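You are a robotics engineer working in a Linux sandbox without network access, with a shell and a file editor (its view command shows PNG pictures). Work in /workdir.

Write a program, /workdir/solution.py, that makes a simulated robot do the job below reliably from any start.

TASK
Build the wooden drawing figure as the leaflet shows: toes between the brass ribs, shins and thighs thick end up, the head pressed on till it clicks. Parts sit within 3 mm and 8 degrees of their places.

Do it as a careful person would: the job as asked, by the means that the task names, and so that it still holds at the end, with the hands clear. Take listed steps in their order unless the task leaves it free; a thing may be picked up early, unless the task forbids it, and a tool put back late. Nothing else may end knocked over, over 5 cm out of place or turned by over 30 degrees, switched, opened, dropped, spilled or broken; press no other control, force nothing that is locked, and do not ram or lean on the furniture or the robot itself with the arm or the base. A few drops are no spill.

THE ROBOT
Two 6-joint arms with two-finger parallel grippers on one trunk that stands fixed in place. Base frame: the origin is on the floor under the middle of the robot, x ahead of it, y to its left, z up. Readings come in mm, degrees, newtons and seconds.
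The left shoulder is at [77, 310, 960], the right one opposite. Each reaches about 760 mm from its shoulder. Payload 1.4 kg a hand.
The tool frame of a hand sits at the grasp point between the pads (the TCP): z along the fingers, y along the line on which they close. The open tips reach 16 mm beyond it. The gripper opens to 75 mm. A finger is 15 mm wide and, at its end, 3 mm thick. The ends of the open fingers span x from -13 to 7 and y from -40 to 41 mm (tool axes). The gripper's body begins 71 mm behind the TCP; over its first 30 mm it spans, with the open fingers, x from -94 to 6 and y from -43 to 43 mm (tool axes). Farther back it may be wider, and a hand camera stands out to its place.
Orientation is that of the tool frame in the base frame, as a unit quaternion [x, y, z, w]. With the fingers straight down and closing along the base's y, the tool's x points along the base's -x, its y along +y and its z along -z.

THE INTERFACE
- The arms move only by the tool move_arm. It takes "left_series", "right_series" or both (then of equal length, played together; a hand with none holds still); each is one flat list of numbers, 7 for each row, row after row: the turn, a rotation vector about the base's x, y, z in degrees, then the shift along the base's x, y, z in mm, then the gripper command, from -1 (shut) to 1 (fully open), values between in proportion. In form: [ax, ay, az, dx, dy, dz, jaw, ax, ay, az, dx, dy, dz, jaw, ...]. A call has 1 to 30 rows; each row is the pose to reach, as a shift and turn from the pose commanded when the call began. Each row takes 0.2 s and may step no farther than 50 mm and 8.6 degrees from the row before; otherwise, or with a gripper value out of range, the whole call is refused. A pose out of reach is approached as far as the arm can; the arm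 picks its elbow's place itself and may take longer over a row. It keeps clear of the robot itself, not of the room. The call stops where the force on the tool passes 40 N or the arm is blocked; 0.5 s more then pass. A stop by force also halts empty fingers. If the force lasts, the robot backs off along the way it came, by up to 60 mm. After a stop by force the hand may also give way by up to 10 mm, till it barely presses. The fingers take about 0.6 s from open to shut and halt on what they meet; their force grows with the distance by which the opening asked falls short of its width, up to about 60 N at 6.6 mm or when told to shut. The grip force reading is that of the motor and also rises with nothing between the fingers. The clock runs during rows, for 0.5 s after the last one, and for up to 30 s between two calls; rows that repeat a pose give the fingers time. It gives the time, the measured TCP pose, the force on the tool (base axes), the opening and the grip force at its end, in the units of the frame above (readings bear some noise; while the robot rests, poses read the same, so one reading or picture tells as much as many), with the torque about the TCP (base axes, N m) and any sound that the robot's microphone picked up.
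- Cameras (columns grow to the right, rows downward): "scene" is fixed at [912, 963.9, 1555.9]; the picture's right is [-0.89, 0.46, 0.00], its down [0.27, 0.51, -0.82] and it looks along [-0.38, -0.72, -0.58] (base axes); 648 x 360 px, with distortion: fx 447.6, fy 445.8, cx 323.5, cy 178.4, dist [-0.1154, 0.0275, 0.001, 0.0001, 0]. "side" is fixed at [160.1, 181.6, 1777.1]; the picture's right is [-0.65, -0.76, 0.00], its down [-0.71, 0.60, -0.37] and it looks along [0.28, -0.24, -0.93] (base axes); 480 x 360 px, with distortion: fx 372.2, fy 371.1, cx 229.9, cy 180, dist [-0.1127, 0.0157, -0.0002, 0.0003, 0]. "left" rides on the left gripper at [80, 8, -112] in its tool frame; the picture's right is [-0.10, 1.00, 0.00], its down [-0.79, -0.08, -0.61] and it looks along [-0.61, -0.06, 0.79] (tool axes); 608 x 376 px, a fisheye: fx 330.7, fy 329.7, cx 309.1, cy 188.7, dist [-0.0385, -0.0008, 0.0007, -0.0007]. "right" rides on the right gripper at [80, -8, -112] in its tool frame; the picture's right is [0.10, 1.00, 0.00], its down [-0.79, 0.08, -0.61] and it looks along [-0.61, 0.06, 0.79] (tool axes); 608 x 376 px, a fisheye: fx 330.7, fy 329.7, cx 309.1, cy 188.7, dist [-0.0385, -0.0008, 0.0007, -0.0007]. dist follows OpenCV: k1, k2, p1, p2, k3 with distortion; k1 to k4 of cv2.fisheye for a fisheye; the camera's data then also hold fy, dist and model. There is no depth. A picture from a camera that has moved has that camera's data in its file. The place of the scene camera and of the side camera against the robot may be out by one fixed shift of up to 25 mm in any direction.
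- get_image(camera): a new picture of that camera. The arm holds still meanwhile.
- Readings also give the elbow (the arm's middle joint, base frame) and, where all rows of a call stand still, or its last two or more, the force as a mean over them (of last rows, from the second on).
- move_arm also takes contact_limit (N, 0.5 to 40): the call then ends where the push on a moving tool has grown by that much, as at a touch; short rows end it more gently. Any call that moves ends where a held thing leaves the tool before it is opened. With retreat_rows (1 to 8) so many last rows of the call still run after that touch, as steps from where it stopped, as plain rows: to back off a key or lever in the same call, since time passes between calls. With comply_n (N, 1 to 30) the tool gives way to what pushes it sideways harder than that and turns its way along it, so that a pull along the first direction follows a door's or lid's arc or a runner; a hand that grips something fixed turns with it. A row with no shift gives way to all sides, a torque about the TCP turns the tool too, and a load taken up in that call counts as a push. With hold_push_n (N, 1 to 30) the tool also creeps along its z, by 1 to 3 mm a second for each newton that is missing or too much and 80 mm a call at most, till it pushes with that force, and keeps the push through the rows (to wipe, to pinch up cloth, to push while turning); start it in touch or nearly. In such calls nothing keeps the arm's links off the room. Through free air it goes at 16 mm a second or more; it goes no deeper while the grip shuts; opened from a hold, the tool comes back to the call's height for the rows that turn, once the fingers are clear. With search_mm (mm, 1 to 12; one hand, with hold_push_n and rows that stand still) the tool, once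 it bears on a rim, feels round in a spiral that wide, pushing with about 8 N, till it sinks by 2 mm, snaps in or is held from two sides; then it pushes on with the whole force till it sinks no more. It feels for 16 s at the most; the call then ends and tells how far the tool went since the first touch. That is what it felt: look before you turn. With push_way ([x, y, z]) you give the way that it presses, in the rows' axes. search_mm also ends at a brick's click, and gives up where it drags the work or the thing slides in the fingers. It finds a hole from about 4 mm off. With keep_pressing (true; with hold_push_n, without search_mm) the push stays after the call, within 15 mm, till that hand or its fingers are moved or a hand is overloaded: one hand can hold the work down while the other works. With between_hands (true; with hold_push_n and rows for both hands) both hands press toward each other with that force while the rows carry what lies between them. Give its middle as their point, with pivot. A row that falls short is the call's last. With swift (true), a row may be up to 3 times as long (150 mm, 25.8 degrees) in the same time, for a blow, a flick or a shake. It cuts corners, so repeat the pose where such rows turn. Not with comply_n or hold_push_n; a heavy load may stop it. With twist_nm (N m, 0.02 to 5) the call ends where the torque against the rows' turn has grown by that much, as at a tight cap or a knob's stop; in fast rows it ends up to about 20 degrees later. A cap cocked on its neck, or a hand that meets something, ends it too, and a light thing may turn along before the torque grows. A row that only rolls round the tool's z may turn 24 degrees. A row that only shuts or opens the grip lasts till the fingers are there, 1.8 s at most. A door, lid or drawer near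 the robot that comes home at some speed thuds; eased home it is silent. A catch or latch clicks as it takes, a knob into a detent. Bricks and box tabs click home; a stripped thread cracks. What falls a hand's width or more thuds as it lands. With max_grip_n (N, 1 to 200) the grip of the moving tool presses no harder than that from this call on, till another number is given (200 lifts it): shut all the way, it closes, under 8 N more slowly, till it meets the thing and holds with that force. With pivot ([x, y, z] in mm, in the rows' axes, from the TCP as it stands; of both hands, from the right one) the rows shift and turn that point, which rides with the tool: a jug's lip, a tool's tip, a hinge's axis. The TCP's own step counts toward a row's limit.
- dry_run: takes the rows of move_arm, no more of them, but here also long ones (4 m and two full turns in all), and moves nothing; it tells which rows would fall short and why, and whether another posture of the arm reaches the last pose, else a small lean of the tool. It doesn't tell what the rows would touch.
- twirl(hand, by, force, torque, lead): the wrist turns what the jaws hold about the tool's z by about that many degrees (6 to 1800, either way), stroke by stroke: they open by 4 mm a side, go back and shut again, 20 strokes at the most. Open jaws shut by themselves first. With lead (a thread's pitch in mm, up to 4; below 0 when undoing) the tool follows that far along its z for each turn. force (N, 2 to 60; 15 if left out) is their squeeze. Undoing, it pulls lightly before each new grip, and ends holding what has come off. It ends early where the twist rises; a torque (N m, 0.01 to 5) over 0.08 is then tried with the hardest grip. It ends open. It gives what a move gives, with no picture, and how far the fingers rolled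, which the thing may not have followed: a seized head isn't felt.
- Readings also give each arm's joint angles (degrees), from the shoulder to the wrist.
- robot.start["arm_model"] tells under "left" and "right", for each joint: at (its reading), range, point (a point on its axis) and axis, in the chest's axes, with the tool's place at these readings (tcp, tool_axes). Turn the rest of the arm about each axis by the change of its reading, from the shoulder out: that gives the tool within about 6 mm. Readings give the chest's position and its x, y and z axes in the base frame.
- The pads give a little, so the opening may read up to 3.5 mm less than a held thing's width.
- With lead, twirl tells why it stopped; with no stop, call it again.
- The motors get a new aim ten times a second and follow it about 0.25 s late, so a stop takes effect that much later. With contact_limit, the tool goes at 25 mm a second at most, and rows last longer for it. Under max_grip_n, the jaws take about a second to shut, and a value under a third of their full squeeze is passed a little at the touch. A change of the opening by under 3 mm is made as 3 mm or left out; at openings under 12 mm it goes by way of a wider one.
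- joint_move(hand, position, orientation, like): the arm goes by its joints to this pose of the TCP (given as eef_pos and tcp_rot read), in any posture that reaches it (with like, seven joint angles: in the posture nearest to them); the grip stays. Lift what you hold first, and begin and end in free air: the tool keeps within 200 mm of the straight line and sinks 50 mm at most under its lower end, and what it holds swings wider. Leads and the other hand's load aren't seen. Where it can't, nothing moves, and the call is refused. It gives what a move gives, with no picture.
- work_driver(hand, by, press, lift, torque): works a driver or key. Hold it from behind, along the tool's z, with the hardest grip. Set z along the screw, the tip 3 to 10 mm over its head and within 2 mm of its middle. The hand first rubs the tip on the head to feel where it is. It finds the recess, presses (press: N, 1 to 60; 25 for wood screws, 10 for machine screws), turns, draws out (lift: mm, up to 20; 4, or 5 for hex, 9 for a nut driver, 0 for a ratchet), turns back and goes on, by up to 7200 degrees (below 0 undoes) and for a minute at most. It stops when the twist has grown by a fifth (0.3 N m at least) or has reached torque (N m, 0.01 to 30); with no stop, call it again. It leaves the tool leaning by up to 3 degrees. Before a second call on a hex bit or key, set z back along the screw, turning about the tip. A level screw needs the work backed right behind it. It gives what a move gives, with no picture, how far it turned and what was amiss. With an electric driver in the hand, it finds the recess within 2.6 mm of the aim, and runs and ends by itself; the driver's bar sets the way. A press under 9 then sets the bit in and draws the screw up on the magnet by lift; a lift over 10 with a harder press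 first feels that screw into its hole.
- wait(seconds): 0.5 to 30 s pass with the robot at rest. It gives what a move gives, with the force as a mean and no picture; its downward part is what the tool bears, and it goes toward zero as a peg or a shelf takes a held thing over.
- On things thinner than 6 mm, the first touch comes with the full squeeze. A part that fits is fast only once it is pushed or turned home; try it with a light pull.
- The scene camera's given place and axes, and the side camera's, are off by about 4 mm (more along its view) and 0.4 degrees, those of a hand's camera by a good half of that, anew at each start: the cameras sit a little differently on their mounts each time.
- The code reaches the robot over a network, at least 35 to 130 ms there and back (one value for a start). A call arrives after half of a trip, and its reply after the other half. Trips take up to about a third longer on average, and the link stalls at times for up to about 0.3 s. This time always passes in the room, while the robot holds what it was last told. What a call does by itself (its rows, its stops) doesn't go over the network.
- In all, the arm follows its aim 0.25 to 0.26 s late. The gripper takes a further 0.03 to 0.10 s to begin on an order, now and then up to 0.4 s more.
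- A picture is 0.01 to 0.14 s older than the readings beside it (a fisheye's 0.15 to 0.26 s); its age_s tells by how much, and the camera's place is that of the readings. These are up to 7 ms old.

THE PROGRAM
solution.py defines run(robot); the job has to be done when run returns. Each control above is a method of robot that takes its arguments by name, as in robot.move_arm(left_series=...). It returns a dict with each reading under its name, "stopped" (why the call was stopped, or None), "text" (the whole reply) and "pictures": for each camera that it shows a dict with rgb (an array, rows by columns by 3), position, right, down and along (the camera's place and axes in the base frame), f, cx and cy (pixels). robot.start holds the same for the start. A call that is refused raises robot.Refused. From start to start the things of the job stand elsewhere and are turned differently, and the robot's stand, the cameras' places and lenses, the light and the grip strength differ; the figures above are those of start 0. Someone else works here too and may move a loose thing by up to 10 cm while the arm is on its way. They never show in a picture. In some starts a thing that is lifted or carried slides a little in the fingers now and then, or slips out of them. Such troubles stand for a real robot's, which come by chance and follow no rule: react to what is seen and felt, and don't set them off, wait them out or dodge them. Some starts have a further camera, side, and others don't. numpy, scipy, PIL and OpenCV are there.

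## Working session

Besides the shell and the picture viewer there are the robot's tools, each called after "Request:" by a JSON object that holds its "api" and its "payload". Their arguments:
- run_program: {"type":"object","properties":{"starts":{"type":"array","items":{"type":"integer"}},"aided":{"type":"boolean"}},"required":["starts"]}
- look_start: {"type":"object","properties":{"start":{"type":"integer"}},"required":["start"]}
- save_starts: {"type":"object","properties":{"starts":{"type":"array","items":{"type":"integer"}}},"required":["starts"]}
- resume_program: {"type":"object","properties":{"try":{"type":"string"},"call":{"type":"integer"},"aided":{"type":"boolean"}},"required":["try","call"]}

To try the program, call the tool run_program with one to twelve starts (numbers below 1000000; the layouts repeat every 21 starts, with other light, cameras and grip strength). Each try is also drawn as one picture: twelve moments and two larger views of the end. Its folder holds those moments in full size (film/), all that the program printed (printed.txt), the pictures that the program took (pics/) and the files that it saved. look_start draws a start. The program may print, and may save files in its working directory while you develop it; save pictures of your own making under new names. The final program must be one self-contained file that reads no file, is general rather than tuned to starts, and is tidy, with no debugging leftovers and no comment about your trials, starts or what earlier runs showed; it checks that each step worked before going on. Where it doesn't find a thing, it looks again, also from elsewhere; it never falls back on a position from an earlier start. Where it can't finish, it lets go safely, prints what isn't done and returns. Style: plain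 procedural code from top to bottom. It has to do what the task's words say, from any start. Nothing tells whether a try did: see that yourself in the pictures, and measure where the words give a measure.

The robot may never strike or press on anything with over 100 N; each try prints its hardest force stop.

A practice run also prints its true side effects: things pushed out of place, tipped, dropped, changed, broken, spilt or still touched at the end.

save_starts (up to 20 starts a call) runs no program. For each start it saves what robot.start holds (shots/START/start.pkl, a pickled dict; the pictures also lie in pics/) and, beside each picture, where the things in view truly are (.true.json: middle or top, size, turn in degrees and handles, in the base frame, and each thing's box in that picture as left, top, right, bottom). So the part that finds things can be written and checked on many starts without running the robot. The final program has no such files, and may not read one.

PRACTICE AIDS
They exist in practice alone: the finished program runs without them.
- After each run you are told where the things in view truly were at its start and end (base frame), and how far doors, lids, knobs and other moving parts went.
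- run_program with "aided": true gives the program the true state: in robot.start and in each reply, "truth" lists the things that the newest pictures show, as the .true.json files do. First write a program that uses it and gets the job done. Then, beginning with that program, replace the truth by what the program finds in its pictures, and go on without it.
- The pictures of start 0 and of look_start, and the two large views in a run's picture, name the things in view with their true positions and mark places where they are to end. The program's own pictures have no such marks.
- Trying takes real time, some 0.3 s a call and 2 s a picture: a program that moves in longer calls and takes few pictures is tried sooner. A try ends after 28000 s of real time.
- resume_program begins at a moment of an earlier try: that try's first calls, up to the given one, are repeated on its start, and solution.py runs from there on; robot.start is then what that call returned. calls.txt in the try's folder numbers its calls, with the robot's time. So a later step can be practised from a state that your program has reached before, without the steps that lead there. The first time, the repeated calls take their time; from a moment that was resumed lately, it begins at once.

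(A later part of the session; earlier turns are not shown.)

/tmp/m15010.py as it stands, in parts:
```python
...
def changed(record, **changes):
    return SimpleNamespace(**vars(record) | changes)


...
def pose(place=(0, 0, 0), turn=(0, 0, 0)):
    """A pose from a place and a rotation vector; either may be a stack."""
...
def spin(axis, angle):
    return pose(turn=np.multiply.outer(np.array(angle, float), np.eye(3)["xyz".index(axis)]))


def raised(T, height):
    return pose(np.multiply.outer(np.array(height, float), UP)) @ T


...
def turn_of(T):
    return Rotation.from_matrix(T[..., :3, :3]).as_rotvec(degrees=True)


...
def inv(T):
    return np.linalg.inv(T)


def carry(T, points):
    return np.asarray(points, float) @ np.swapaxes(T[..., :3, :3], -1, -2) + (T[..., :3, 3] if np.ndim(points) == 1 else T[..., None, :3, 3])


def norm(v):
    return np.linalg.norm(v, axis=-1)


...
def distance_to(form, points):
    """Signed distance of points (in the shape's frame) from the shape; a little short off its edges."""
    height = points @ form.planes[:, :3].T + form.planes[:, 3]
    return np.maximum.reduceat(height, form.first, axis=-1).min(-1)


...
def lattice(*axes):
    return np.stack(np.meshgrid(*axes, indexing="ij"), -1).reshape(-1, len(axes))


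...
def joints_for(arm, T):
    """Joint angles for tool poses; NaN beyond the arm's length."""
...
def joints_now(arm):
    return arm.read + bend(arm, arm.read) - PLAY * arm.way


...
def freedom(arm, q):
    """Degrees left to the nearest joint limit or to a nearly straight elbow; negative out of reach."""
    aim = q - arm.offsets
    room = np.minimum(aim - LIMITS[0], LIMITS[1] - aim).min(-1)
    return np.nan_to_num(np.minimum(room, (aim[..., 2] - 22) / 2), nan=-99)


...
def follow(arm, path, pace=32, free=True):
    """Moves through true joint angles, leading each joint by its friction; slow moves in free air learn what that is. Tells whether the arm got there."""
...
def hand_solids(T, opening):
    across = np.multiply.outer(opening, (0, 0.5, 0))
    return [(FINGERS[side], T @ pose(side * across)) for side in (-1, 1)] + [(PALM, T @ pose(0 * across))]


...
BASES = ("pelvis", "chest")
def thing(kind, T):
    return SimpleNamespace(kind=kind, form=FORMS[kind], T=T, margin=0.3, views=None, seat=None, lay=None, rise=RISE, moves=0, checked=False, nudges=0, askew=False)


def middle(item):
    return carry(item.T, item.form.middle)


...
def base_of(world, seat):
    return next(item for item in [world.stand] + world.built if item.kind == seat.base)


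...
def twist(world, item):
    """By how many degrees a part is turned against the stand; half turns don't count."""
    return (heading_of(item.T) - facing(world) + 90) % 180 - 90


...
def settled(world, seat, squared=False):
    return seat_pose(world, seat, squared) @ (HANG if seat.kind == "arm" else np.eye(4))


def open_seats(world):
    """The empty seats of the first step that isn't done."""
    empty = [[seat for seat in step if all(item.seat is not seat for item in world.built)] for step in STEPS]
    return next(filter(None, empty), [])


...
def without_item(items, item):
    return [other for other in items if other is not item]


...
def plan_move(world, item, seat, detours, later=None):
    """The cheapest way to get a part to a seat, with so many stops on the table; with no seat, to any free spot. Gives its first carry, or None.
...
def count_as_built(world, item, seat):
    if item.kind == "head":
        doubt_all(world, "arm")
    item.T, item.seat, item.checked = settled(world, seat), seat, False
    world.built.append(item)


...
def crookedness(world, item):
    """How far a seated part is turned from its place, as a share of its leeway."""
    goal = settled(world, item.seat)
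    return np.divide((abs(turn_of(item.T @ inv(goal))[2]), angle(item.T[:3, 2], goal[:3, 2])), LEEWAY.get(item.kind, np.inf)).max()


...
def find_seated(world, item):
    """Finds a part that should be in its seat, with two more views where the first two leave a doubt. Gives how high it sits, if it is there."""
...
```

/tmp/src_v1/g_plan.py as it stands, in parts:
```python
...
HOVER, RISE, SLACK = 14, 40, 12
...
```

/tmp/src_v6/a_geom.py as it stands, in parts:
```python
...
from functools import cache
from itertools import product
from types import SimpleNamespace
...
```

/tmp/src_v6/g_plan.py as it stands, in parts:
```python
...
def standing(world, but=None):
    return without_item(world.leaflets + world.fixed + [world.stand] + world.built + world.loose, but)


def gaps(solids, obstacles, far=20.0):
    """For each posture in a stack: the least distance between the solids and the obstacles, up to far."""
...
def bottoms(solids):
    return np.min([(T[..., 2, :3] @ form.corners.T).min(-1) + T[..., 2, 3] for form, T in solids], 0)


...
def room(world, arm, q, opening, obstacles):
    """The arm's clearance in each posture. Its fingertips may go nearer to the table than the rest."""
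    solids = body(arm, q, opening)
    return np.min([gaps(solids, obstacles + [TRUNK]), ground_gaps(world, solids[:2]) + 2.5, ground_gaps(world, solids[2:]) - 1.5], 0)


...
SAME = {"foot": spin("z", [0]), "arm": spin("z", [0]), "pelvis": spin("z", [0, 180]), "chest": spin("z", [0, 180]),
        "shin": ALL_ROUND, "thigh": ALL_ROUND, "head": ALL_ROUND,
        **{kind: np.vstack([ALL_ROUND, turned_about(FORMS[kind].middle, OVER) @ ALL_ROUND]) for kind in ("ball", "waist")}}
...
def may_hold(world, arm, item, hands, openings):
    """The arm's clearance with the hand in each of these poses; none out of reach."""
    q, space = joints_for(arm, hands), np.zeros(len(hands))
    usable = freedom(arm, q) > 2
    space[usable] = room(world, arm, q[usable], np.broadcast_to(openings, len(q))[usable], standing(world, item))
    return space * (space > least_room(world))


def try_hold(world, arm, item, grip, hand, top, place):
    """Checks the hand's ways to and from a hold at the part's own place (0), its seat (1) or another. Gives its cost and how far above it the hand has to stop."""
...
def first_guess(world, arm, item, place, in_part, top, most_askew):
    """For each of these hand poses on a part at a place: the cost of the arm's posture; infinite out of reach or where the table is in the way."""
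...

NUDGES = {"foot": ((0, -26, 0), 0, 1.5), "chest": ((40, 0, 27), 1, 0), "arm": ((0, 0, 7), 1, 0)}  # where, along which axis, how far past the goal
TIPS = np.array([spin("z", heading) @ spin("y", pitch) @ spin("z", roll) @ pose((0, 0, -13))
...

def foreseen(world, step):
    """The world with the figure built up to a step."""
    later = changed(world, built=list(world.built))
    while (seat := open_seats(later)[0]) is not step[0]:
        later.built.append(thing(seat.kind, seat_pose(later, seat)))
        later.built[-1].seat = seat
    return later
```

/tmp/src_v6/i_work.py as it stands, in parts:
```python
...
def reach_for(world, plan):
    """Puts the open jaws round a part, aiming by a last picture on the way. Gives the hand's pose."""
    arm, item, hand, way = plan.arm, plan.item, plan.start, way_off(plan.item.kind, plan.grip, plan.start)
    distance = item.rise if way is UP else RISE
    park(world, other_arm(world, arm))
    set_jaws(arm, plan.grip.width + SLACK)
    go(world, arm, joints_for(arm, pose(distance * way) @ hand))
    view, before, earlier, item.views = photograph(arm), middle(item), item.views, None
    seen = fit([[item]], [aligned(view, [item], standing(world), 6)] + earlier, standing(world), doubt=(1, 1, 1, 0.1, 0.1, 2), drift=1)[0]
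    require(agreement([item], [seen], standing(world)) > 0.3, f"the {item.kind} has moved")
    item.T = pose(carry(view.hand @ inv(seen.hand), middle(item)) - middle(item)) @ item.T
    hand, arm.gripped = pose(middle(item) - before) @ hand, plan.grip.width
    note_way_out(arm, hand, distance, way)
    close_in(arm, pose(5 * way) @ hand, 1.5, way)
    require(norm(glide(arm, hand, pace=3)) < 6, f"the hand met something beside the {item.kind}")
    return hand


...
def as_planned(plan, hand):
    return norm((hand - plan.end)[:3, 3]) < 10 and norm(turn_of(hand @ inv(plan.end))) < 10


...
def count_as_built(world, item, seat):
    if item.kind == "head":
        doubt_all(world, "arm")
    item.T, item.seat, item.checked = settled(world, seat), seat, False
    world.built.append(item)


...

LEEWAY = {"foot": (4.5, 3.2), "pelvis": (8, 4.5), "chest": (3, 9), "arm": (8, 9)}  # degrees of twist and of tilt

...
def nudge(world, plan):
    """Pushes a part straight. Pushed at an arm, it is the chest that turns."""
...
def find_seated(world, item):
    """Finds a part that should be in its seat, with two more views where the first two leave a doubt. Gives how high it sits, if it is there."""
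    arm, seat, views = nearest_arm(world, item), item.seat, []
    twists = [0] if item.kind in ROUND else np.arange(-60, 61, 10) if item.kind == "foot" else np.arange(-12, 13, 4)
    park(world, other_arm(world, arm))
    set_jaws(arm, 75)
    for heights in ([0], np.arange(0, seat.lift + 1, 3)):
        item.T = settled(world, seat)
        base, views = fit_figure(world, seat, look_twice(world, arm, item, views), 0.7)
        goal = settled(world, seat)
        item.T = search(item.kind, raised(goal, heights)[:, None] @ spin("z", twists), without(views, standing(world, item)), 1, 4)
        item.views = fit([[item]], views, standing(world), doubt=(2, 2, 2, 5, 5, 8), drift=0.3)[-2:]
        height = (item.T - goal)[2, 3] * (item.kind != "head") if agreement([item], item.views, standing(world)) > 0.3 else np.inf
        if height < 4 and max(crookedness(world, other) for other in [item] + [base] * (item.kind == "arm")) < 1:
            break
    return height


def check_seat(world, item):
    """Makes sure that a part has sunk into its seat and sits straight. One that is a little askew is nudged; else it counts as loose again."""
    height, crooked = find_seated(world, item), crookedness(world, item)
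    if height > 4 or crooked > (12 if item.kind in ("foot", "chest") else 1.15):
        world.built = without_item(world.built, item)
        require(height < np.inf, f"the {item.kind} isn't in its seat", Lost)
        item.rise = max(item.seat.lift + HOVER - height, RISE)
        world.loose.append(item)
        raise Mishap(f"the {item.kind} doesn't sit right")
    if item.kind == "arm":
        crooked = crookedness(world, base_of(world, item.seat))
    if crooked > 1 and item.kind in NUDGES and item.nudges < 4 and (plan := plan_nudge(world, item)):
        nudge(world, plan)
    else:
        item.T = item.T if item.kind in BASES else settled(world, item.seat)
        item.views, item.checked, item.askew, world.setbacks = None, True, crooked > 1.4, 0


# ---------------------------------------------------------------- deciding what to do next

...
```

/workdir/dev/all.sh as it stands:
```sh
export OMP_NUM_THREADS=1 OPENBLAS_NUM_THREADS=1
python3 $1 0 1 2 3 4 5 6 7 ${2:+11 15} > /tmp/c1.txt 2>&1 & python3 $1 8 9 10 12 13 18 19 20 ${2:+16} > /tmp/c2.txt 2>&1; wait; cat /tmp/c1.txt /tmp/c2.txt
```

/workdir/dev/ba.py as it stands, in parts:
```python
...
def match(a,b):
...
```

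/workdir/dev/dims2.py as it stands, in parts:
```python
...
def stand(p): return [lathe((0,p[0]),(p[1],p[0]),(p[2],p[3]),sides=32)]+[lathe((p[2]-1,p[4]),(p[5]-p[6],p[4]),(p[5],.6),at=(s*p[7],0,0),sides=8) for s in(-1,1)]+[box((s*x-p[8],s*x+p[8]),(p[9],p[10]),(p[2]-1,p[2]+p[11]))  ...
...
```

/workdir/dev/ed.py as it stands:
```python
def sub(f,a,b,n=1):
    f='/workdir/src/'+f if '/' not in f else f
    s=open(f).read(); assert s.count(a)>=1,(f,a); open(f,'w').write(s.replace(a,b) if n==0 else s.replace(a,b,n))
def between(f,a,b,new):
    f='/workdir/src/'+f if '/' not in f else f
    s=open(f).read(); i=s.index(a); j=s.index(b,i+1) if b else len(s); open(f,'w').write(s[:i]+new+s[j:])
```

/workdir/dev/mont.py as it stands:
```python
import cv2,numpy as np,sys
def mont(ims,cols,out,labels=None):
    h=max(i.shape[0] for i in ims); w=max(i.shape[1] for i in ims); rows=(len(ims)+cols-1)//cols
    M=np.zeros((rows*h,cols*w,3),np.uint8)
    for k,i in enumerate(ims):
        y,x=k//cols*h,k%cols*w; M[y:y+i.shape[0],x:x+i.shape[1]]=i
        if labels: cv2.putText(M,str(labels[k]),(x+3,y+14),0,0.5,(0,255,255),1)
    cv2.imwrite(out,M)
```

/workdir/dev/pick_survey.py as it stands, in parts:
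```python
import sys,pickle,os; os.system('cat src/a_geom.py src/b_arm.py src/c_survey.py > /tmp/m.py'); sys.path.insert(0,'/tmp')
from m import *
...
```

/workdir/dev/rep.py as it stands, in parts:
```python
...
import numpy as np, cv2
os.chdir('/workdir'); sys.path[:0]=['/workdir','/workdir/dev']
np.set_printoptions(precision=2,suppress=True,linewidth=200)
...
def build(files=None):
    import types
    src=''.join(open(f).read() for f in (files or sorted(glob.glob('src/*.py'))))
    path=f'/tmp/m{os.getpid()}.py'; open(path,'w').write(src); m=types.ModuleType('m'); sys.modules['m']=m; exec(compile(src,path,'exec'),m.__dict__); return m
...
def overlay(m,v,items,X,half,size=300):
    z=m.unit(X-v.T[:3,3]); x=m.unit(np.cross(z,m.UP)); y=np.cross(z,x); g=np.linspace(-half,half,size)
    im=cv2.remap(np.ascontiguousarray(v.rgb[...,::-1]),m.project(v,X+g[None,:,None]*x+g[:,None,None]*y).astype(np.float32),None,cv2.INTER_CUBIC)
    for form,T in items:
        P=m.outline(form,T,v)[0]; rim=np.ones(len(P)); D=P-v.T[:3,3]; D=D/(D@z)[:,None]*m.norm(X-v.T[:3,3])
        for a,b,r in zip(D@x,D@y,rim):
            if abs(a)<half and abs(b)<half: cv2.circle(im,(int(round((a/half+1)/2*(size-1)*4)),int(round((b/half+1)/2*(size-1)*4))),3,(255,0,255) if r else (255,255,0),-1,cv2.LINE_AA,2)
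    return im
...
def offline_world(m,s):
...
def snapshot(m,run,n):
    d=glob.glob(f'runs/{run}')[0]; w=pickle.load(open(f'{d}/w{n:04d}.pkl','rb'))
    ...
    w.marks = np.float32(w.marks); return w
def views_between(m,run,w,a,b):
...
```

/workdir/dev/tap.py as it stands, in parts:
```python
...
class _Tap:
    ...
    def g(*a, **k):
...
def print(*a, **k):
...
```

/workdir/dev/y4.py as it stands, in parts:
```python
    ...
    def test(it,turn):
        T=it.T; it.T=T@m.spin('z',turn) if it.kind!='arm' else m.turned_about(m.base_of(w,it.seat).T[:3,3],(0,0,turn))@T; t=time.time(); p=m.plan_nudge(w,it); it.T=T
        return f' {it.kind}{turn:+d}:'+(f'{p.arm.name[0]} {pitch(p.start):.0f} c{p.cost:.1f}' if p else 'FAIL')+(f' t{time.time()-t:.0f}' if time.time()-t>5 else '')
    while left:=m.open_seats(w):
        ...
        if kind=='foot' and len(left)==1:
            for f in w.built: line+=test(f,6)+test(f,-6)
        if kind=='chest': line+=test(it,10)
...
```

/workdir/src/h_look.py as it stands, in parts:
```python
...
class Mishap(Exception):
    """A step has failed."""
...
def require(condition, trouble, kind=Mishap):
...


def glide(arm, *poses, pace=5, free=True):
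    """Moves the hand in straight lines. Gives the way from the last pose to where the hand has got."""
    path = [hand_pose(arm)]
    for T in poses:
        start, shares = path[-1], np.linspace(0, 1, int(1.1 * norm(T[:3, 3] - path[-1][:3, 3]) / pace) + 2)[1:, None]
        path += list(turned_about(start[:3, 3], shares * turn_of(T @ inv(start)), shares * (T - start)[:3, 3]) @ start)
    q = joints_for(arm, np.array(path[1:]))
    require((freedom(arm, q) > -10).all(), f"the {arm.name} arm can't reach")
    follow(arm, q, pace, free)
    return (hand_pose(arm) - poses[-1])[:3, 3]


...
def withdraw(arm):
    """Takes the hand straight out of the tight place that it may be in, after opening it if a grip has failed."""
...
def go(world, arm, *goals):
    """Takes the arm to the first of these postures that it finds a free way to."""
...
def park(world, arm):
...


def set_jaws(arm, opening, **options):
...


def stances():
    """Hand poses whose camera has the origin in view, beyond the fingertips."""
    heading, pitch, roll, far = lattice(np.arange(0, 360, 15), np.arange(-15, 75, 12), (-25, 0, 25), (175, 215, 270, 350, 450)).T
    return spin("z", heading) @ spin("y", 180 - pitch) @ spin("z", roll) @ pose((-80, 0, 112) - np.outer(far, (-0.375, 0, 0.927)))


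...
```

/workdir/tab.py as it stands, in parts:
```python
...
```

```bash
cd /workdir; sed -i '/move_to_fit.scores = scores/d' src/e_fit.py; cat > dev/sb.py <<'EOF'
# find_seated on recorded views
from rep import *
import re
m=build(os.environ.get('SRC') and sorted(glob.glob(os.environ['SRC']+'/*.py')))
def cases(pat,kinds):
    for d in sorted(glob.glob('runs/'+pat)):
        snaps=sorted(int(f[-8:-4]) for f in glob.glob(d+'/w*.pkl'))
        for l in open(d+'/trace.txt'):
            if (x:=re.match(r' *(\d+) +seated (\w+) (.*)',l)) and x[2] in kinds: yield d[5:],max(n for n in snaps if n<int(x[1])-3),int(x[1]),x[3]
def one(c):
    run,n,b,old=c; w=snapshot(m,run,n); item=[x for x in w.built if not x.checked][-1]; V=views_between(m,run,w,n,b); rounds=[]
    def twice(world,arm,it,views=(),also=None):
        if len(views)>=len(V): raise Done
        rounds.append(1); return [*views,*V[len(views):len(views)+2]]
    m.look_twice=twice; m.park=m.set_jaws=m.ready_jaws=lambda *a,**k:None
    ag=m.agreement; last={}
    def spy(g,v,o): r=ag(g,v,o); last.update(T=g[0].T,v=v,r=r); return r
    m.agreement=spy
    try: h=m.find_seated(w,item)
    except Done: item.T=last['T']; h=(item.T-m.settled(w,item.seat))[2,3]; rounds.append(9)
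    except m.Mishap as e: return f'{run} {b} {e}'
    finally: m.agreement=ag
    if os.environ.get('P'):
        its=[(x.form,x.T) for x in [w.stand]+w.built]; cv2.imwrite('/tmp/v.png',np.hstack([overlay(m,v,its,m.middle(item),90,440) for v in last['v']]))
    return '%s %d %s r%d conf %.2f h %.1f twist %.1f base %.1f crooked %.2f z %.1f | %s'%(run,b,item.kind,sum(rounds),last['r'],h,m.twist(w,item),m.twist(w,m.base_of(w,item.seat)),m.crookedness(w,item),w.stand.T[2,3]-w.table,old[:-12])
if __name__=='__main__':
    from multiprocessing import Pool
    C=[c for c in cases(sys.argv[1],sys.argv[2].split(',')) if len(sys.argv)<4 or str(c[2]) in sys.argv[3:]]
    print('\n'.join(Pool(2).map(one,C,1)))
EOF
export OMP_NUM_THREADS=1; time python3 dev/sb.py '036*' arm
```

```text
036_start12 1312 arm r1 conf 0.53 h 2.1 twist -2.5 base -1.5 crooked 0.33 z 2.3 | h 2.1 twist -2.0 base 0.8 crooked 0.35
036_start12 1377 arm r2 conf 0.50 h 1.3 twist 1.3 base 7.1 crooked 0.31 z 1.9 | h 1.1 twist 1.3 base 7.1 crooked 0.31
036_start12 1403 arm r2 conf 0.42 h 3.1 twist -3.8 base 8.6 crooked 0.48 z 2.0 | h 2.1 twist -3.1 base 6.9 crooked 0.38
036_start12 1432 arm r2 conf 0.57 h 1.3 twist 1.7 base 6.3 crooked 0.35 z 1.7 | h 1.2 twist 1.8 base 6.0 crooked 0.33
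036_start12 1458 arm r2 conf 0.58 h 1.0 twist 1.4 base 6.4 crooked 0.31 z 1.9 | h 1.0 twist -7.0 base 6.3 crooked 0.87
036_start12 1485 arm r2 conf 0.56 h 1.3 twist 0.7 base 6.7 crooked 0.33 z 1.8 | h 1.2 twist 0.8 base 6.6 crooked 0.31
036_start12 1494 arm r1 conf 0.57 h 2.7 twist 1.0 base 2.3 crooked 0.29 z 1.3 | h 2.2 twist 1.5 base 2.0 crooked 0.23
036_start12 1562 arm r2 conf 0.55 h 1.2 twist 0.2 base 5.1 crooked 0.29 z 3.3 | h 1.4 twist 2.2 base 1.0 crooked 0.31
036_start12 1570 arm r1 conf 0.54 h 0.8 twist 1.2 base 1.8 crooked 0.22 z 3.2 | h 1.9 twist 2.6 base 2.1 crooked 0.31
036_start13 1237 arm r1 conf 0.52 h 2.5 twist 0.3 base -1.1 crooked 0.34 z 2.5 | h 2.5 twist 0.2 base -1.3 crooked 0.35 
036_start13 1295 arm r2 conf 0.53 h 1.8 twist -4.9 base -6.8 crooked 0.62 z 2.6 | h 1.7 twist -4.0 base -7.0 crooked 0.52 
036_start13 1320 arm r2 conf 0.48 h 2.0 twist -4.3 base -5.5 crooked 0.56 z 2.5 | h 3.7 twist 9.9 base -6.3 crooked 1.22 
036_start13 1336 arm r2 conf 0.49 h 2.2 twist -3.2 base -5.4 crooked 0.39 z 2.2 | h 2.3 twist -3.2 base -2.1 crooked 0.39 
036_start13 1391 arm r1 conf 0.39 h 1.4 twist -4.2 base -1.8 crooked 0.55 z 2.6 | h 1.7 twist 1.9 base -2.5 crooked 0.31 
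036_start13 1460 arm r2 conf 0.30 h 1.5 twist 0.2 base 6.8 crooked 0.32 z 3.0 | h -0.2 twist 1.9 base -2.3 crooked 0.88 
036_start13 1468 arm r1 conf 0.42 h 1.3 twist -1.7 base -0.4 crooked 0.22 z 2.8 | h 0.8 twist -1.6 base -1.9 crooked 0.28 
036_start15 1047 arm r10 conf 0.52 h 0.9 twist 0.3 base 3.6 crooked 0.08 z 2.4 | h 1.9 twist 1.3 base 0.9 crooked 0.16 f
036_start15 1285 arm r1 conf 0.57 h 1.1 twist 1.8 base 2.5 crooked 0.23 z 7.5 | h 1.5 twist 1.8 base 2.6 crooked 0.23 f
036_start15 1339 arm r1 conf 0.51 h 1.9 twist -6.4 base 2.4 crooked 0.83 z 7.3 | h 2.0 twist 5.1 base 2.2 crooked 0.64 f
036_start15 1352 arm r2 conf 0.56 h 1.2 twist 2.4 base 3.2 crooked 0.30 z 7.1 | h 7.0 twist 2.1 base 0.4 crooked 0.26 f
036_start15 1407 arm r1 conf 0.46 h 0.9 twist 4.0 base 0.5 crooked 0.50 z 7.5 | h 1.0 twist 4.5 base 0.5 crooked 0.56 f
036_start2 1082 arm r2 conf 0.50 h 2.3 twist 1.2 base 0.4 crooked 0.16 z 1.5 | h 2.0 twist 1.2 base 0.6 crooked 0.15 
036_start2 1143 arm r1 conf 0.51 h 1.4 twist 0.7 base -0.3 crooked 0.10 z 1.4 | h 1.6 twist 0.7 base -1.1 crooked 0.09 
036_start2 1198 arm r1 conf 0.47 h 2.0 twist -1.3 base -1.4 crooked 0.15 z 2.1 | h 2.2 twist -1.2 base -1.3 crooked 0.14 
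036_start2 1212 arm r1 conf 0.45 h 1.2 twist -0.1 base 0.9 crooked 0.07 z 2.7 | h 1.4 twist -0.5 base -0.6 crooked 0.07 
036_start8 1062 arm r1 conf 0.50 h 1.4 twist 2.9 base -0.4 crooked 0.37 z 1.8 | h 1.2 twist 3.0 base -0.1 crooked 0.38
036_start8 1124 arm r1 conf 0.54 h 1.5 twist 0.8 base -0.7 crooked 0.11 z 2.4 | h 1.6 twist 0.7 base -0.6 crooked 0.09
036_start8 1178 arm r2 conf 0.52 h 2.1 twist 2.8 base -1.4 crooked 0.35 z 2.2 | h 1.9 twist -1.2 base -1.2 crooked 0.15
036_start8 1185 arm r1 conf 0.43 h 0.8 twist -2.7 base -0.9 crooked 0.34 z 3.0 | h 1.6 twist -1.2 base -0.9 crooked 0.16
real	0m15.066s
user	0m27.331s
sys	0m1.081s
```

```bash
cd /workdir; export OMP_NUM_THREADS=1; P=1 python3 dev/sb.py '036_start12' arm 1432; cp /tmp/v.png /tmp/v1.png;  P=1 python3 dev/sb.py '036_start13' arm 1295; python3 -c "
import cv2,numpy as np; cv2.imwrite('/tmp/v.png',np.vstack([cv2.imread('/tmp/v1.png'),cv2.imread('/tmp/v.png')]))"
```

```text
036_start12 1432 arm r2 conf 0.57 h 1.3 twist 1.7 base 6.3 crooked 0.35 z 1.7 | h 1.2 twist 1.8 base 6.0 crooked 0.33
036_start13 1295 arm r2 conf 0.53 h 1.8 twist -4.9 base -6.8 crooked 0.62 z 2.6 | h 1.7 twist -4.0 base -7.0 crooked 0.52 
```

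View /tmp/v.png

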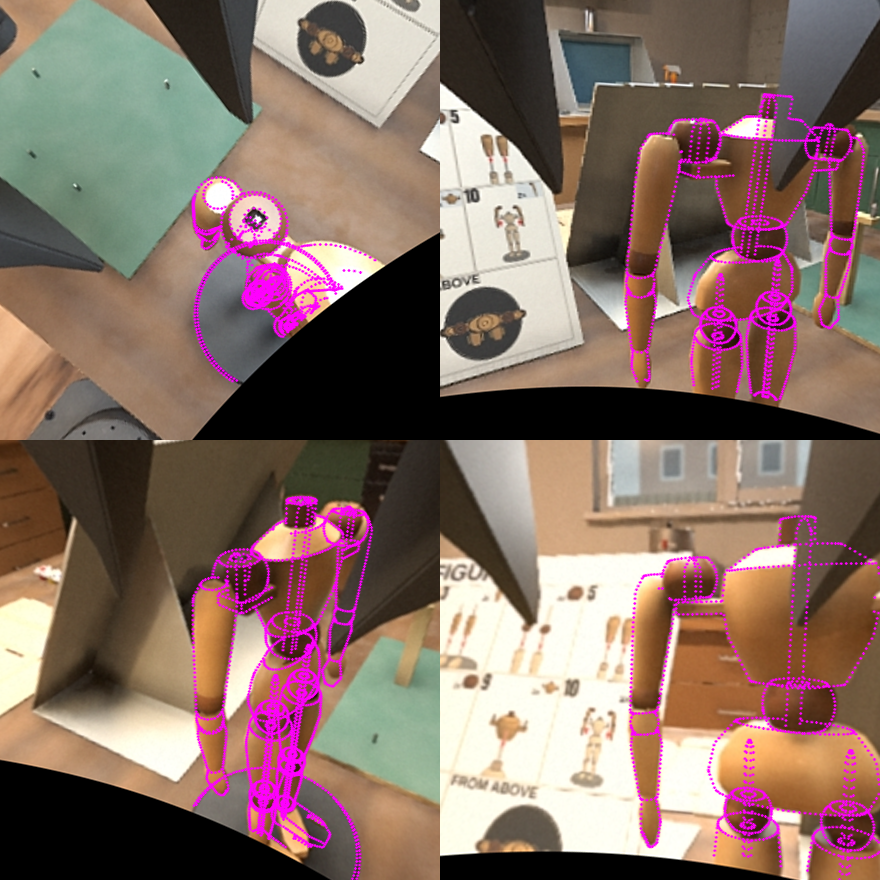

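```bash
cd /workdir; cat > /tmp/e5.py <<'EOF'
import sys; sys.path.insert(0,'/workdir/dev')
from ed import *
between('g_plan.py','NUDGES = {','def foreseen(','''NUDGES = {"foot": ((0, -26, 0), 0, 2.3), "chest": ((40, 0, 27), 1, 0.6), "arm": ((0, 0, 7), 1, 0.3)}  # where, along which axis, how far past the goal
TIPS = np.array([spin("z", heading) @ spin("y", pitch) @ spin("z", roll) @ pose((0, 0, -13))
                 for heading, pitch, roll in lattice(np.arange(0, 360, 15), np.arange(84, 256, 9), (-20, 0, 20))])


def plan_nudge(world, item):
    """The best way to push a seated part straight with the nearly shut fingertips, which stay above the ribs; or None."""
    (spot, axis, past), best, shifts = NUDGES[item.kind], SimpleNamespace(cost=np.inf), np.arange(45, 0, -0.5)
    tips = raised(pose(spot) @ TIPS, np.maximum(5.2 - bottoms(hand_solids(pose(spot) @ TIPS, 1)[:2]), 0))
    for arm, same in product(world.arms, SAME[item.kind]):
        goal = thing(item.kind, settled(world, item.seat, True) @ same)
        out = goal.T[:3, axis] * np.sign((carry(item.T @ same, spot) - carry(goal.T, spot)) @ goal.T[:3, axis])
        costs = first_guess(world, arm, item, goal.T, tips[:, None], RISE, 1)[:, 0]
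        for k in np.argsort(costs):
            if costs[k] < best.cost:
                hands = pose(np.outer(shifts, out)) @ goal.T @ tips[k]
                touch, start = [(gaps(hand_solids(hands, 1), [part], 5.0) < gap).argmax() for part, gap in ((goal, 0), (item, 3.5))]
                end = pose(-past * (1 + 0.4 * item.nudges) * out) @ hands[touch]
                at_tips = distance_to(goal.form, carry(inv(goal.T) @ hands[touch], (0, 0, 12))) < 7.5
                if 0 < start < touch and at_tips and may_hold(world, arm, item, end[None], 1)[0]:
                    grip = SimpleNamespace(T=inv(item.T) @ hands[start], width=1 - SLACK)
                    if (cost := costs[k] + try_hold(world, arm, item, grip, hands[start], RISE, 2)[0]) < best.cost:
                        best = SimpleNamespace(arm=arm, item=item, grip=grip, start=hands[start], end=end, cost=cost)
    return best if best.cost < np.inf else None


''')
sub('h_look.py','''    """Moves the hand in straight lines. Gives the way from the last pose to where the hand has got."""''','''    """Moves the hand in straight lines, as far as the arm reaches. Gives the way from the last pose to where the hand has got."""''')
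sub('h_look.py','''    require((freedom(arm, q) > -10).all(), f"the {arm.name} arm can't reach")
    follow(arm, q, pace, free)
''','''    if len(q := q[np.minimum.accumulate(freedom(arm, q)) > -10]):
        follow(arm, q, pace, free)
''')
sub('h_look.py','''def stances():''','''def ready_jaws(world, arm, opening):
    """Sets the empty jaws; where they might touch something in that, the arm is parked first."""
    withdraw(arm)
    if room(world, arm, np.tile(joints_now(arm), (16, 1)), np.linspace(arm.width, opening, 16), standing(world)).min() < 8:
        park(world, arm)
    set_jaws(arm, opening)


def stances():''')
sub('i_work.py','    set_jaws(arm, plan.grip.width + SLACK)\n    go(','    ready_jaws(world, arm, plan.grip.width + SLACK)\n    go(')
sub('i_work.py','    set_jaws(arm, 75)\n    for heights','    ready_jaws(world, arm, 75)\n    for heights')
sub('i_work.py','''    return norm((hand - plan.end)[:3, 3]) < 10 and norm(turn_of(hand @ inv(plan.end))) < 10''','''    in_reach = freedom(plan.arm, joints_for(plan.arm, raised(hand, (plan.stop, plan.seat.lift + HOVER)))).min() > -2
    return in_reach and norm((hand - plan.end)[:3, 3]) < 10 and norm(turn_of(hand @ inv(plan.end))) < 10''')
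sub('i_work.py','item.T, item.seat, item.checked = settled(world, seat), seat, False','item.T, item.seat, item.checked, item.nudges = settled(world, seat), seat, False, 0')
sub('i_work.py','"pelvis": (8, 4.5), "chest": (3, 9), "arm": (8, 9)}','"pelvis": (7, 4), "chest": (3, 8), "arm": (7, 8)}')
sub('i_work.py','np.arange(-60, 61, 10) if item.kind == "foot"','np.arange(-180, 180, 10) if item.kind == "foot"')
between('i_work.py','def check_seat(','# ---------------------------------------------------------------- deciding','''def check_seat(world, item):
    """Makes sure that a part has sunk into its seat and sits straight. One that is askew is nudged; if that is no use, it counts as loose again."""
    height = find_seated(world, item)
    crooked = crookedness(world, base_of(world, item.seat) if item.kind == "arm" else item)
    if height < 4 and crooked > 1 and item.kind in NUDGES and item.nudges < 4 and (plan := plan_nudge(world, item)):
        nudge(world, plan)
    elif height < 4 and crookedness(world, item) < 1.3:
        item.T = item.T if item.kind in BASES else settled(world, item.seat)
        item.views, item.checked, item.askew, world.setbacks = None, True, crooked > 1.5, 0
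    else:
        world.built = without_item(world.built, item)
        require(height < np.inf, f"the {item.kind} isn't in its seat", Lost)
        item.rise = max(item.seat.lift + HOVER - height, RISE)
        world.loose.append(item)
        raise Mishap(f"the {item.kind} doesn't sit right")


''')
EOF
python3 /tmp/e5.py; sed -i 's/line+=test(f,6)+test(f,-6)/line+=test(f,6)+test(f,-6)+test(f,17)+test(f,-17)+test(f,40)+test(f,-40)/; s/ c{p.cost:.1f}/ c{p.cost:.1f} d{m.norm((p.end-p.start)[:3,3]):.0f}/' dev/y4.py; time sh dev/all.sh dev/y4.py | sed 's/foot//g'
```

```text
0  +6:l 51 c0.9 d9 -6:r -30 c0.5 d13 +17:FAIL t6 -17:l 51 c0.3 d14 +40:FAIL t6 -40:r -21 c0.5 d22 +6:r 60 c0.2 d9 -6:l 51 c1.0 d9 t6 +17:r 60 c0.2 d14 -17:FAIL t8 +40:r 60 c0.2 d23 -40:FAIL t8 chest+10:l 78 c0.2 d12 arm+8:r 64 c0.2 d10 arm+8:l 75 c0.3 d10
1  +6:l 51 c1.0 d9 -6:l 60 c0.9 d11 +17:FAIL t6 -17:l 51 c0.2 d14 +40:FAIL t6 -40:l 51 c0.3 d23 +6:r 60 c0.2 d9 -6:l 51 c1.0 d9 t7 +17:l 51 c0.2 d15 -17:FAIL t8 +40:l 51 c0.2 d22 -40:FAIL t8 chest+10:r 69 c0.2 d12 arm+8:r 73 c0.2 d10 arm+8:l 75 c0.3 d10
2  +6:l 51 c1.2 d9 -6:r -30 c0.6 d13 +17:FAIL -17:l 51 c0.5 d14 +40:FAIL -40:r -30 c0.6 d22 +6:r 60 c0.2 d9 -6:l 51 c1.1 d9 +17:r 60 c0.2 d14 -17:FAIL t6 +40:r 60 c0.2 d23 -40:FAIL t6 chest+10:r 69 c0.2 d12 arm+8:r 73 c0.2 d10 arm+8:l 84 c0.3 d10
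3  +6:r 51 c0.8 d9 t8 -6:r 51 c0.2 d10 +17:FAIL t10 -17:r 51 c0.2 d14 +40:FAIL t10 -40:r 51 c0.2 d21 +6:r 51 c0.5 d9 -6:r 51 c0.8 d9 t5 +17:r 51 c0.2 d14 -17:FAIL t7 +40:r 51 c0.3 d22 -40:FAIL t7 chest+10:l 69 c0.2 d12 arm+8:l 75 c0.3 d10 arm+8:l 73 c0.2 d10
4  +6:r 51 c0.8 d9 t6 -6:l 51 c0.2 d10 +17:FAIL t9 -17:r 51 c0.2 d14 +40:FAIL t9 -40:l 51 c0.2 d22 +6:r 51 c0.2 d10 -6:r 51 c0.9 d9 t7 +17:r 51 c0.2 d14 -17:FAIL t9 +40:r 51 c0.2 d23 -40:FAIL t9 chest+10:r 69 c0.2 d13 t7 arm+8:r 55 c0.2 d10 t5 arm+8:r 66 c0.2 d10
5  +6:r 51 c0.8 d9 -6:l 51 c0.2 d10 +17:FAIL t6 -17:r 51 c0.2 d14 +40:FAIL t6 -40:l 51 c0.2 d21 +6:r 51 c0.2 d10 -6:r 51 c0.8 d9 +17:r 51 c0.2 d13 -17:FAIL t6 +40:r 51 c0.2 d22 -40:FAIL t6 chest+10:r 78 c0.2 d12 t6 arm+8:r 63 c0.3 d11 arm+8:l 82 c0.2 d10
6  +6:r 51 c0.9 d9 t7 -6:r 51 c0.2 d10 +17:FAIL t8 -17:r 51 c0.2 d14 +40:FAIL t8 -40:r 51 c0.2 d21 +6:r 51 c0.2 d10 -6:r 51 c0.9 d9 t6 +17:r 51 c0.2 d14 -17:FAIL t7 +40:r 51 c0.2 d22 -40:FAIL t7 chest+10:l 78 c0.2 d12 arm+8:r 33 c0.4 d10 arm+8:l 82 c0.2 d12
7  +6:r 51 c0.8 d9 -6:l 51 c0.2 d10 +17:FAIL t5 -17:r 51 c0.2 d14 +40:FAIL t5 -40:l 51 c0.2 d21 +6:r 51 c0.3 d9 -6:r 51 c0.8 d9 +17:r 51 c0.2 d14 -17:FAIL +40:r 51 c0.2 d22 -40:FAIL chest+10:l 78 c0.2 d11 t6 arm+8:r 63 c0.5 d11 arm+8:l 82 c0.2 d10
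8  +6:r 51 c0.9 d9 t6 -6:r 51 c0.2 d10 +17:FAIL t7 -17:r 51 c0.2 d14 +40:FAIL t7 -40:r 51 c0.2 d21 +6:r 51 c0.7 d11 -6:r 51 c0.9 d9 t5 +17:r 51 c0.2 d14 -17:FAIL t6 +40:r 51 c0.5 d23 -40:FAIL t6 chest+10:r 60 c0.2 d13 arm+8:l 84 c0.3 d10 arm+8:r 55 c0.2 d10
9  +6:r 51 c0.8 d9 -6:l 51 c0.2 d10 +17:FAIL t7 -17:r 60 c0.2 d14 +40:FAIL t7 -40:r 51 c0.2 d22 +6:r 51 c0.2 d10 -6:r 51 c0.8 d9 +17:r 51 c0.2 d14 -17:FAIL t7 +40:r 51 c0.2 d22 -40:FAIL t7 chest+10:r 78 c0.2 d12 t5 arm+8:r 63 c0.3 d11 arm+8:l 82 c0.2 d12
10  +6:FAIL -6:r -39 c0.7 d11 +17:FAIL -17:r -39 c0.7 d16 +40:FAIL -40:r -39 c0.7 d23 +6:l 51 c0.9 d10 -6:FAIL +17:l 51 c0.9 d14 -17:FAIL +40:l 51 c0.9 d23 -40:FAIL chest+10:r 78 c0.2 d12 arm+8:r 75 c0.2 d10 arm+8:r 63 c0.3 d11
12  +6:FAIL t6 -6:r 60 c0.2 d10 +17:FAIL t6 -17:r 60 c0.2 d15 +40:FAIL t6 -40:r 60 c0.2 d23 +6:r -39 c0.7 d9 -6:FAIL t5 +17:r -39 c0.6 d14 -17:FAIL t6 +40:r -39 c0.6 d25 -40:FAIL t5 chest+10:r 78 c0.2 d12 arm+8:r 75 c0.2 d10 arm+8:r 64 c0.2 d10
13  +6:l 51 c0.7 d9 -6:l 51 c0.4 d10 +17:FAIL -17:l 51 c0.3 d15 +40:FAIL -40:l 51 c0.3 d22 +6:l 60 c0.2 d10 -6:l 51 c0.9 d9 +17:l 60 c0.2 d15 -17:FAIL +40:r 51 c0.3 d23 -40:FAIL chest+10:l 78 c0.2 d13 t6 arm+8:r 82 c0.3 d13 arm+8:l 81 c0.3 d10
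18  +6:FAIL -6:l -30 c0.6 d11 +17:FAIL -17:l -30 c0.6 d16 +40:FAIL -40:l -21 c0.6 d22 +6:l -39 c0.9 d11 -6:FAIL +17:l -12 c0.8 d14 -17:FAIL +40:l -30 c0.9 d22 -40:FAIL chest+10:l 69 c0.2 d11 arm+8:l 76 c0.3 d11 arm+8:r 91 c0.3 d13
19  +6:r 51 c0.9 d9 t8 -6:l 60 c0.2 d10 +17:FAIL t8 -17:r 60 c0.2 d14 +40:FAIL t9 -40:r 60 c0.2 d22 +6:r 60 c0.5 d10 -6:r 51 c0.9 d9 t5 +17:r 51 c0.2 d14 -17:FAIL t7 +40:r 51 c0.3 d22 -40:FAIL t7 chest+10:l 78 c0.2 d12 arm+8:l 75 c0.2 d10 arm+8:l 55 c0.2 d10
20  +6:l 51 c0.8 d9 -6:l 51 c0.2 d10 +17:FAIL t8 -17:l 51 c0.2 d14 +40:FAIL t8 -40:l 51 c0.2 d22 +6:r 51 c0.2 d10 -6:r 51 c0.9 d9 t5 +17:l 60 c0.2 d15 -17:FAIL t7 +40:r 51 c0.2 d21 -40:FAIL t7 chest+10:l 69 c0.2 d12 t8 arm+8:r 63 c0.3 d11 arm+8:l 72 c0.2 d10
real	6m18.723s
user	12m10.734s
sys	0m0.637s
```

```bash
cd /workdir; cat > dev/y7.py <<'EOF'
from rep import *
m=build()
def pitch(T): return np.degrees(np.arccos(np.clip(-T[2,2],-1,1)))*(1 if T[2,0]<0 else -1)
for s in map(int,sys.argv[1:]):
    w,views=offline_world(m,s); line=''; w.setbacks=1; w.dice=np.random.default_rng(0)
    for it in w.loose: it.rise=m.RISE; it.lay=None; it.seat=None
    for _ in range(2):
        left=m.open_seats(w); it=next(x for x in w.loose if x.kind=='foot'); w.loose=m.without_item(w.loose,it); it.checked=False; m.count_as_built(w,it,left[0])
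    for it,turn in zip(w.built,(15,-15)):
        T=it.T; it.T=m.raised(T@m.spin('z',turn),2); line+=' |'
        for y in (-31,-35):
            m.NUDGES['foot']=((0,y,0),0,2.3); p=m.plan_nudge(w,it); line+=f' y{y}:'+(f'{p.arm.name[0]} {pitch(p.start):.0f} c{p.cost:.1f}' if p else 'FAIL')
        w2=m.changed(w,built=m.without_item(w.built,it),loose=w.loose+[it]); it.rise=it.seat.lift+m.HOVER
        for d in range(2):
            if p:=m.plan_move(w2,it,it.seat,d): break
        line+=' retake:'+(f'{d} {p.arm.name[0]} {pitch(p.start):.0f} w{p.grip.width} c{p.cost:.1f}' if p else 'FAIL'); it.T=T
    print(s,line,flush=True)
EOF
time sh dev/all.sh dev/y7.py
```

```text
0  | y-31:l 51 c1.0 y-35:l 51 c0.3 retake:0 r -30 w18 c5.1 | y-31:l 51 c1.0 y-35:l 51 c0.4 retake:FAIL
1  | y-31:l 51 c0.9 y-35:l 51 c0.3 retake:FAIL | y-31:l 51 c0.9 y-35:l 51 c0.3 retake:FAIL
2  | y-31:l 51 c1.3 y-35:l 51 c0.5 retake:0 r -42 w18 c4.8 | y-31:l 51 c1.2 y-35:l 51 c0.5 retake:FAIL
3  | y-31:r 51 c0.8 y-35:r 51 c0.2 retake:0 l -42 w18 c6.6 | y-31:r 51 c0.8 y-35:r 51 c0.2 retake:FAIL
4  | y-31:l 51 c0.8 y-35:r 51 c0.2 retake:FAIL | y-31:l 51 c0.8 y-35:l 51 c0.2 retake:FAIL
5  | y-31:r 51 c0.8 y-35:r 51 c0.2 retake:FAIL | y-31:r 51 c0.8 y-35:r 51 c0.2 retake:FAIL
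6  | y-31:r 51 c1.1 y-35:r 51 c0.3 retake:FAIL | y-31:r 51 c1.3 y-35:r 51 c0.4 retake:0 r -12 w45 c11.7
7  | y-31:r 51 c0.8 y-35:r 51 c0.2 retake:FAIL | y-31:r 51 c0.8 y-35:r 51 c0.2 retake:FAIL
8  | y-31:r 51 c0.9 y-35:r 51 c0.4 retake:FAIL | y-31:r 51 c0.8 y-35:r 51 c0.3 retake:FAIL
9  | y-31:r 51 c0.8 y-35:r 51 c0.2 retake:FAIL | y-31:r 51 c0.8 y-35:r 51 c0.2 retake:1 r -12 w45 c17.4
10  | y-31:FAIL y-35:FAIL retake:0 r 60 w18 c2.5 | y-31:FAIL y-35:r 60 c2.3 retake:0 r 60 w18 c3.3
12  | y-31:FAIL y-35:r 42 c1.8 retake:0 r 60 w18 c2.5 | y-31:FAIL y-35:r 51 c1.7 retake:0 r 60 w18 c3.4
13  | y-31:l 51 c0.8 y-35:l 51 c0.3 retake:0 l 60 w18 c5.8 | y-31:l 51 c0.8 y-35:l 51 c0.3 retake:FAIL
18  | y-31:FAIL y-35:FAIL retake:FAIL | y-31:FAIL y-35:FAIL retake:FAIL
19  | y-31:r 51 c0.8 y-35:r 51 c0.3 retake:FAIL | y-31:r 51 c0.8 y-35:r 51 c0.2 retake:FAIL
20  | y-31:l 51 c0.8 y-35:r 51 c0.2 retake:FAIL | y-31:l 51 c0.8 y-35:l 51 c0.2 retake:FAIL
real	1m58.435s
user	3m52.939s
sys	0m0.594s
```

```bash
cd /workdir; cat > /tmp/e6.py <<'EOF'
import sys; sys.path.insert(0,'/workdir/dev')
from ed import *
between('g_plan.py','NUDGES = {','def foreseen(','''# for each kind: the spots to push at, the best first; along which of its axes; and how far past the goal
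NUDGES = {"foot": ([(0, -26, 5.2), (0, -35, 3.5)], 0, 2.3), "chest": ([(40, 0, 23)], 1, 0.6), "arm": ([(0, 0, 3)], 1, 0.3)}
TIPS = np.array([spin("z", heading) @ spin("y", pitch) @ spin("z", roll) @ pose((0, 0, -13))
                 for heading, pitch, roll in lattice(np.arange(0, 360, 15), np.arange(93, 256, 9), (-20, 0, 20))])
TIPS = raised(TIPS, -bottoms(hand_solids(TIPS, 1)[:2]))


def nudges_at(world, arm, item, same, spot):
    """Ways in which an arm's nearly shut fingertips can push at a spot of a seated part till that sits straight, the easiest postures first."""
    (_, axis, past), goal, shifts = NUDGES[item.kind], thing(item.kind, settled(world, item.seat, True) @ same), np.arange(45, 0, -0.5)
    out = goal.T[:3, axis] * np.sign((carry(item.T @ same, spot) - carry(goal.T, spot)) @ goal.T[:3, axis])
    costs = first_guess(world, arm, item, goal.T, pose(spot) @ TIPS[:, None], RISE, 1)[:, 0]
    for k in np.argsort(costs)[:np.isfinite(costs).sum()]:
        hands = pose(np.outer(shifts, out)) @ goal.T @ pose(spot) @ TIPS[k]
        touch, start = [(gaps(hand_solids(hands, 1), [part], 5.0) < gap).argmax() for part, gap in ((goal, 0), (item, 3.5))]
        end, grip = pose(-past * (1 + 0.4 * item.nudges) * out) @ hands[touch], SimpleNamespace(T=inv(item.T) @ hands[start], width=1 - SLACK)
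        at_tips = distance_to(goal.form, carry(inv(goal.T) @ hands[touch], (0, 0, 12))) < 7.5
        if 0 < start < touch and at_tips and may_hold(world, arm, item, end[None], 1)[0]:
            if (cost := costs[k] + try_hold(world, arm, item, grip, hands[start], RISE, 2)[0]) < np.inf:
                yield SimpleNamespace(arm=arm, item=item, grip=grip, start=hands[start], end=end, cost=cost)


def plan_nudge(world, item):
    for spot in NUDGES[item.kind][0]:
        if plans := [plan for arm, same in product(world.arms, SAME[item.kind]) for plan in islice(nudges_at(world, arm, item, same, spot), 15)]:
            return min(plans, key=lambda plan: plan.cost)
    return None


''')
sub('a_geom.py','from itertools import product','from itertools import islice, product')
EOF
python3 /tmp/e6.py; sed -i 's/+test(f,17)+test(f,-17)+test(f,40)+test(f,-40)/+test(f,15 if f is w.built[0] else -15)/' dev/y4.py; time sh dev/all.sh dev/y4.py | sed 's/foot//g'
```

```text
0  +6:l 51 c0.9 d9 t6 -6:r -30 c0.5 d13 t5 +15:l 51 c1.8 d12 t6 +6:r 60 c0.2 d9 -6:l 51 c1.0 d9 t7 -15:l 51 c1.7 d12 t8 chest+10:l 78 c0.2 d11 t7 arm+8:r 64 c0.2 d10 arm+8:l 75 c0.3 d10 t6
1  +6:l 51 c1.0 d9 t5 -6:l 60 c0.9 d11 +15:l 51 c1.6 d12 t6 +6:r 60 c0.2 d9 -6:l 51 c1.0 d9 t8 -15:l 51 c1.7 d12 t8 chest+10:r 69 c0.2 d12 t8 arm+8:r 73 c0.2 d11 arm+8:l 75 c0.2 d10
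2  +6:l 51 c1.2 d9 -6:r -30 c0.6 d13 +15:l 51 c0.9 d17 t9 +6:r 60 c0.2 d9 -6:l 51 c1.1 d9 t6 -15:l 51 c2.0 d12 t6 chest+10:r 69 c0.2 d12 t9 arm+8:r 73 c0.2 d11 arm+8:l 84 c0.3 d10 t6
3  +6:r 51 c0.8 d9 t9 -6:r 51 c0.2 d10 +15:r 51 c1.6 d12 t9 +6:r 51 c0.5 d9 t5 -6:r 51 c0.8 d9 t7 -15:r 51 c1.6 d12 t7 chest+10:r 69 c0.2 d12 t11 arm+8:l 75 c0.3 d10 t7 arm+8:l 73 c0.2 d11
4  +6:r 51 c0.8 d9 t6 -6:l 51 c0.2 d10 +15:l 51 c1.6 d12 t10 +6:r 51 c0.2 d10 -6:r 51 c0.9 d9 t6 -15:r 51 c1.6 d12 t9 chest+10:r 69 c0.2 d12 t9 arm+8:r 55 c0.2 d10 arm+8:r 66 c0.2 d10
5  +6:r 51 c0.8 d9 -6:l 51 c0.2 d10 +15:r 51 c1.6 d12 t6 +6:r 51 c0.2 d10 -6:r 51 c0.8 d9 -15:r 51 c1.6 d12 t6 chest+10:r 78 c0.2 d12 t10 arm+8:r 54 c0.4 d11 t7 arm+8:l 82 c0.2 d9
6  +6:r 51 c0.9 d9 t8 -6:r 51 c0.2 d10 +15:r 51 c0.6 d14 t14 +6:r 51 c0.2 d10 -6:r 51 c0.9 d9 t7 -15:r 51 c0.6 d14 t12 chest+10:l 78 c0.2 d12 t15 arm+8:r 24 c0.5 d11 t7 arm+8:l 82 c0.2 d13
7  +6:r 51 c0.8 d9 -6:l 51 c0.2 d10 +15:r 51 c1.6 d12 t6 +6:r 51 c0.3 d9 -6:r 51 c0.8 d9 -15:r 51 c1.6 d12 t5 chest+10:l 78 c0.2 d11 t12 arm+8:r 63 c0.9 d16 t8 arm+8:l 82 c0.2 d9
8  +6:r 51 c0.9 d9 t6 -6:r 51 c0.2 d10 +15:r 51 c1.7 d12 t7 +6:r 51 c0.7 d11 -6:r 51 c0.9 d9 -15:r 51 c1.7 d12 t6 chest+10:r 60 c0.2 d13 t5 arm+8:l 84 c0.3 d10 t6 arm+8:r 55 c0.2 d10
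9  +6:r 51 c0.8 d9 -6:l 51 c0.2 d10 +15:r 51 c1.6 d12 t7 +6:r 51 c0.2 d10 -6:r 51 c0.8 d9 t5 -15:r 51 c1.6 d12 t7 chest+10:r 78 c0.2 d12 t11 arm+8:r 54 c0.4 d11 t7 arm+8:l 82 c0.2 d13
10  +6:FAIL t7 -6:r -39 c0.7 d11 +15:FAIL t7 +6:l 51 c0.9 d10 -6:FAIL t6 -15:FAIL t7 chest+10:r 78 c0.2 d12 t8 arm+8:r 75 c0.2 d10 arm+8:r 64 c0.3 d13 t6
12  +6:r 42 c1.4 d12 t11 -6:r 60 c0.2 d10 +15:r 42 c1.7 d14 t11 +6:r -39 c0.7 d9 t6 -6:r 51 c1.5 d13 t10 -15:r 51 c2.0 d16 t10 chest+10:r 78 c0.2 d12 t10 arm+8:r 75 c0.2 d10 arm+8:r 64 c0.2 d13 t7
13  +6:l 51 c0.7 d9 -6:l 51 c0.4 d10 +15:l 51 c1.6 d12 +6:l 60 c0.2 d10 -6:l 51 c0.9 d9 -15:l 51 c0.6 d16 t6 chest+10:l 78 c0.2 d12 t8 arm+8:r 82 c0.3 d14 t6 arm+8:l 81 c0.3 d10
18  +6:FAIL t6 -6:l -30 c0.6 d11 +15:FAIL t6 +6:l -39 c0.9 d11 -6:FAIL t6 -15:FAIL t6 chest+10:l 69 c0.2 d12 t12 arm+8:l 76 c0.3 d11 arm+8:r 91 c0.3 d12 t9
19  +6:r 51 c0.9 d9 t7 -6:l 60 c0.2 d10 +15:r 51 c1.6 d12 t9 +6:r 60 c0.5 d10 -6:r 51 c0.9 d9 t6 -15:r 51 c1.6 d12 t7 chest+10:l 78 c0.2 d12 t9 arm+8:l 75 c0.2 d10 t5 arm+8:l 55 c0.2 d10
20  +6:l 51 c0.8 d9 t5 -6:l 51 c0.2 d10 +15:l 51 c1.6 d12 t9 +6:r 51 c0.2 d10 -6:r 51 c0.9 d9 t5 -15:r 51 c1.7 d12 t8 chest+10:l 69 c0.2 d12 t12 arm+8:r 64 c0.3 d13 t8 arm+8:l 72 c0.2 d10
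real	7m4.089s
user	13m46.701s
sys	0m0.711s
```

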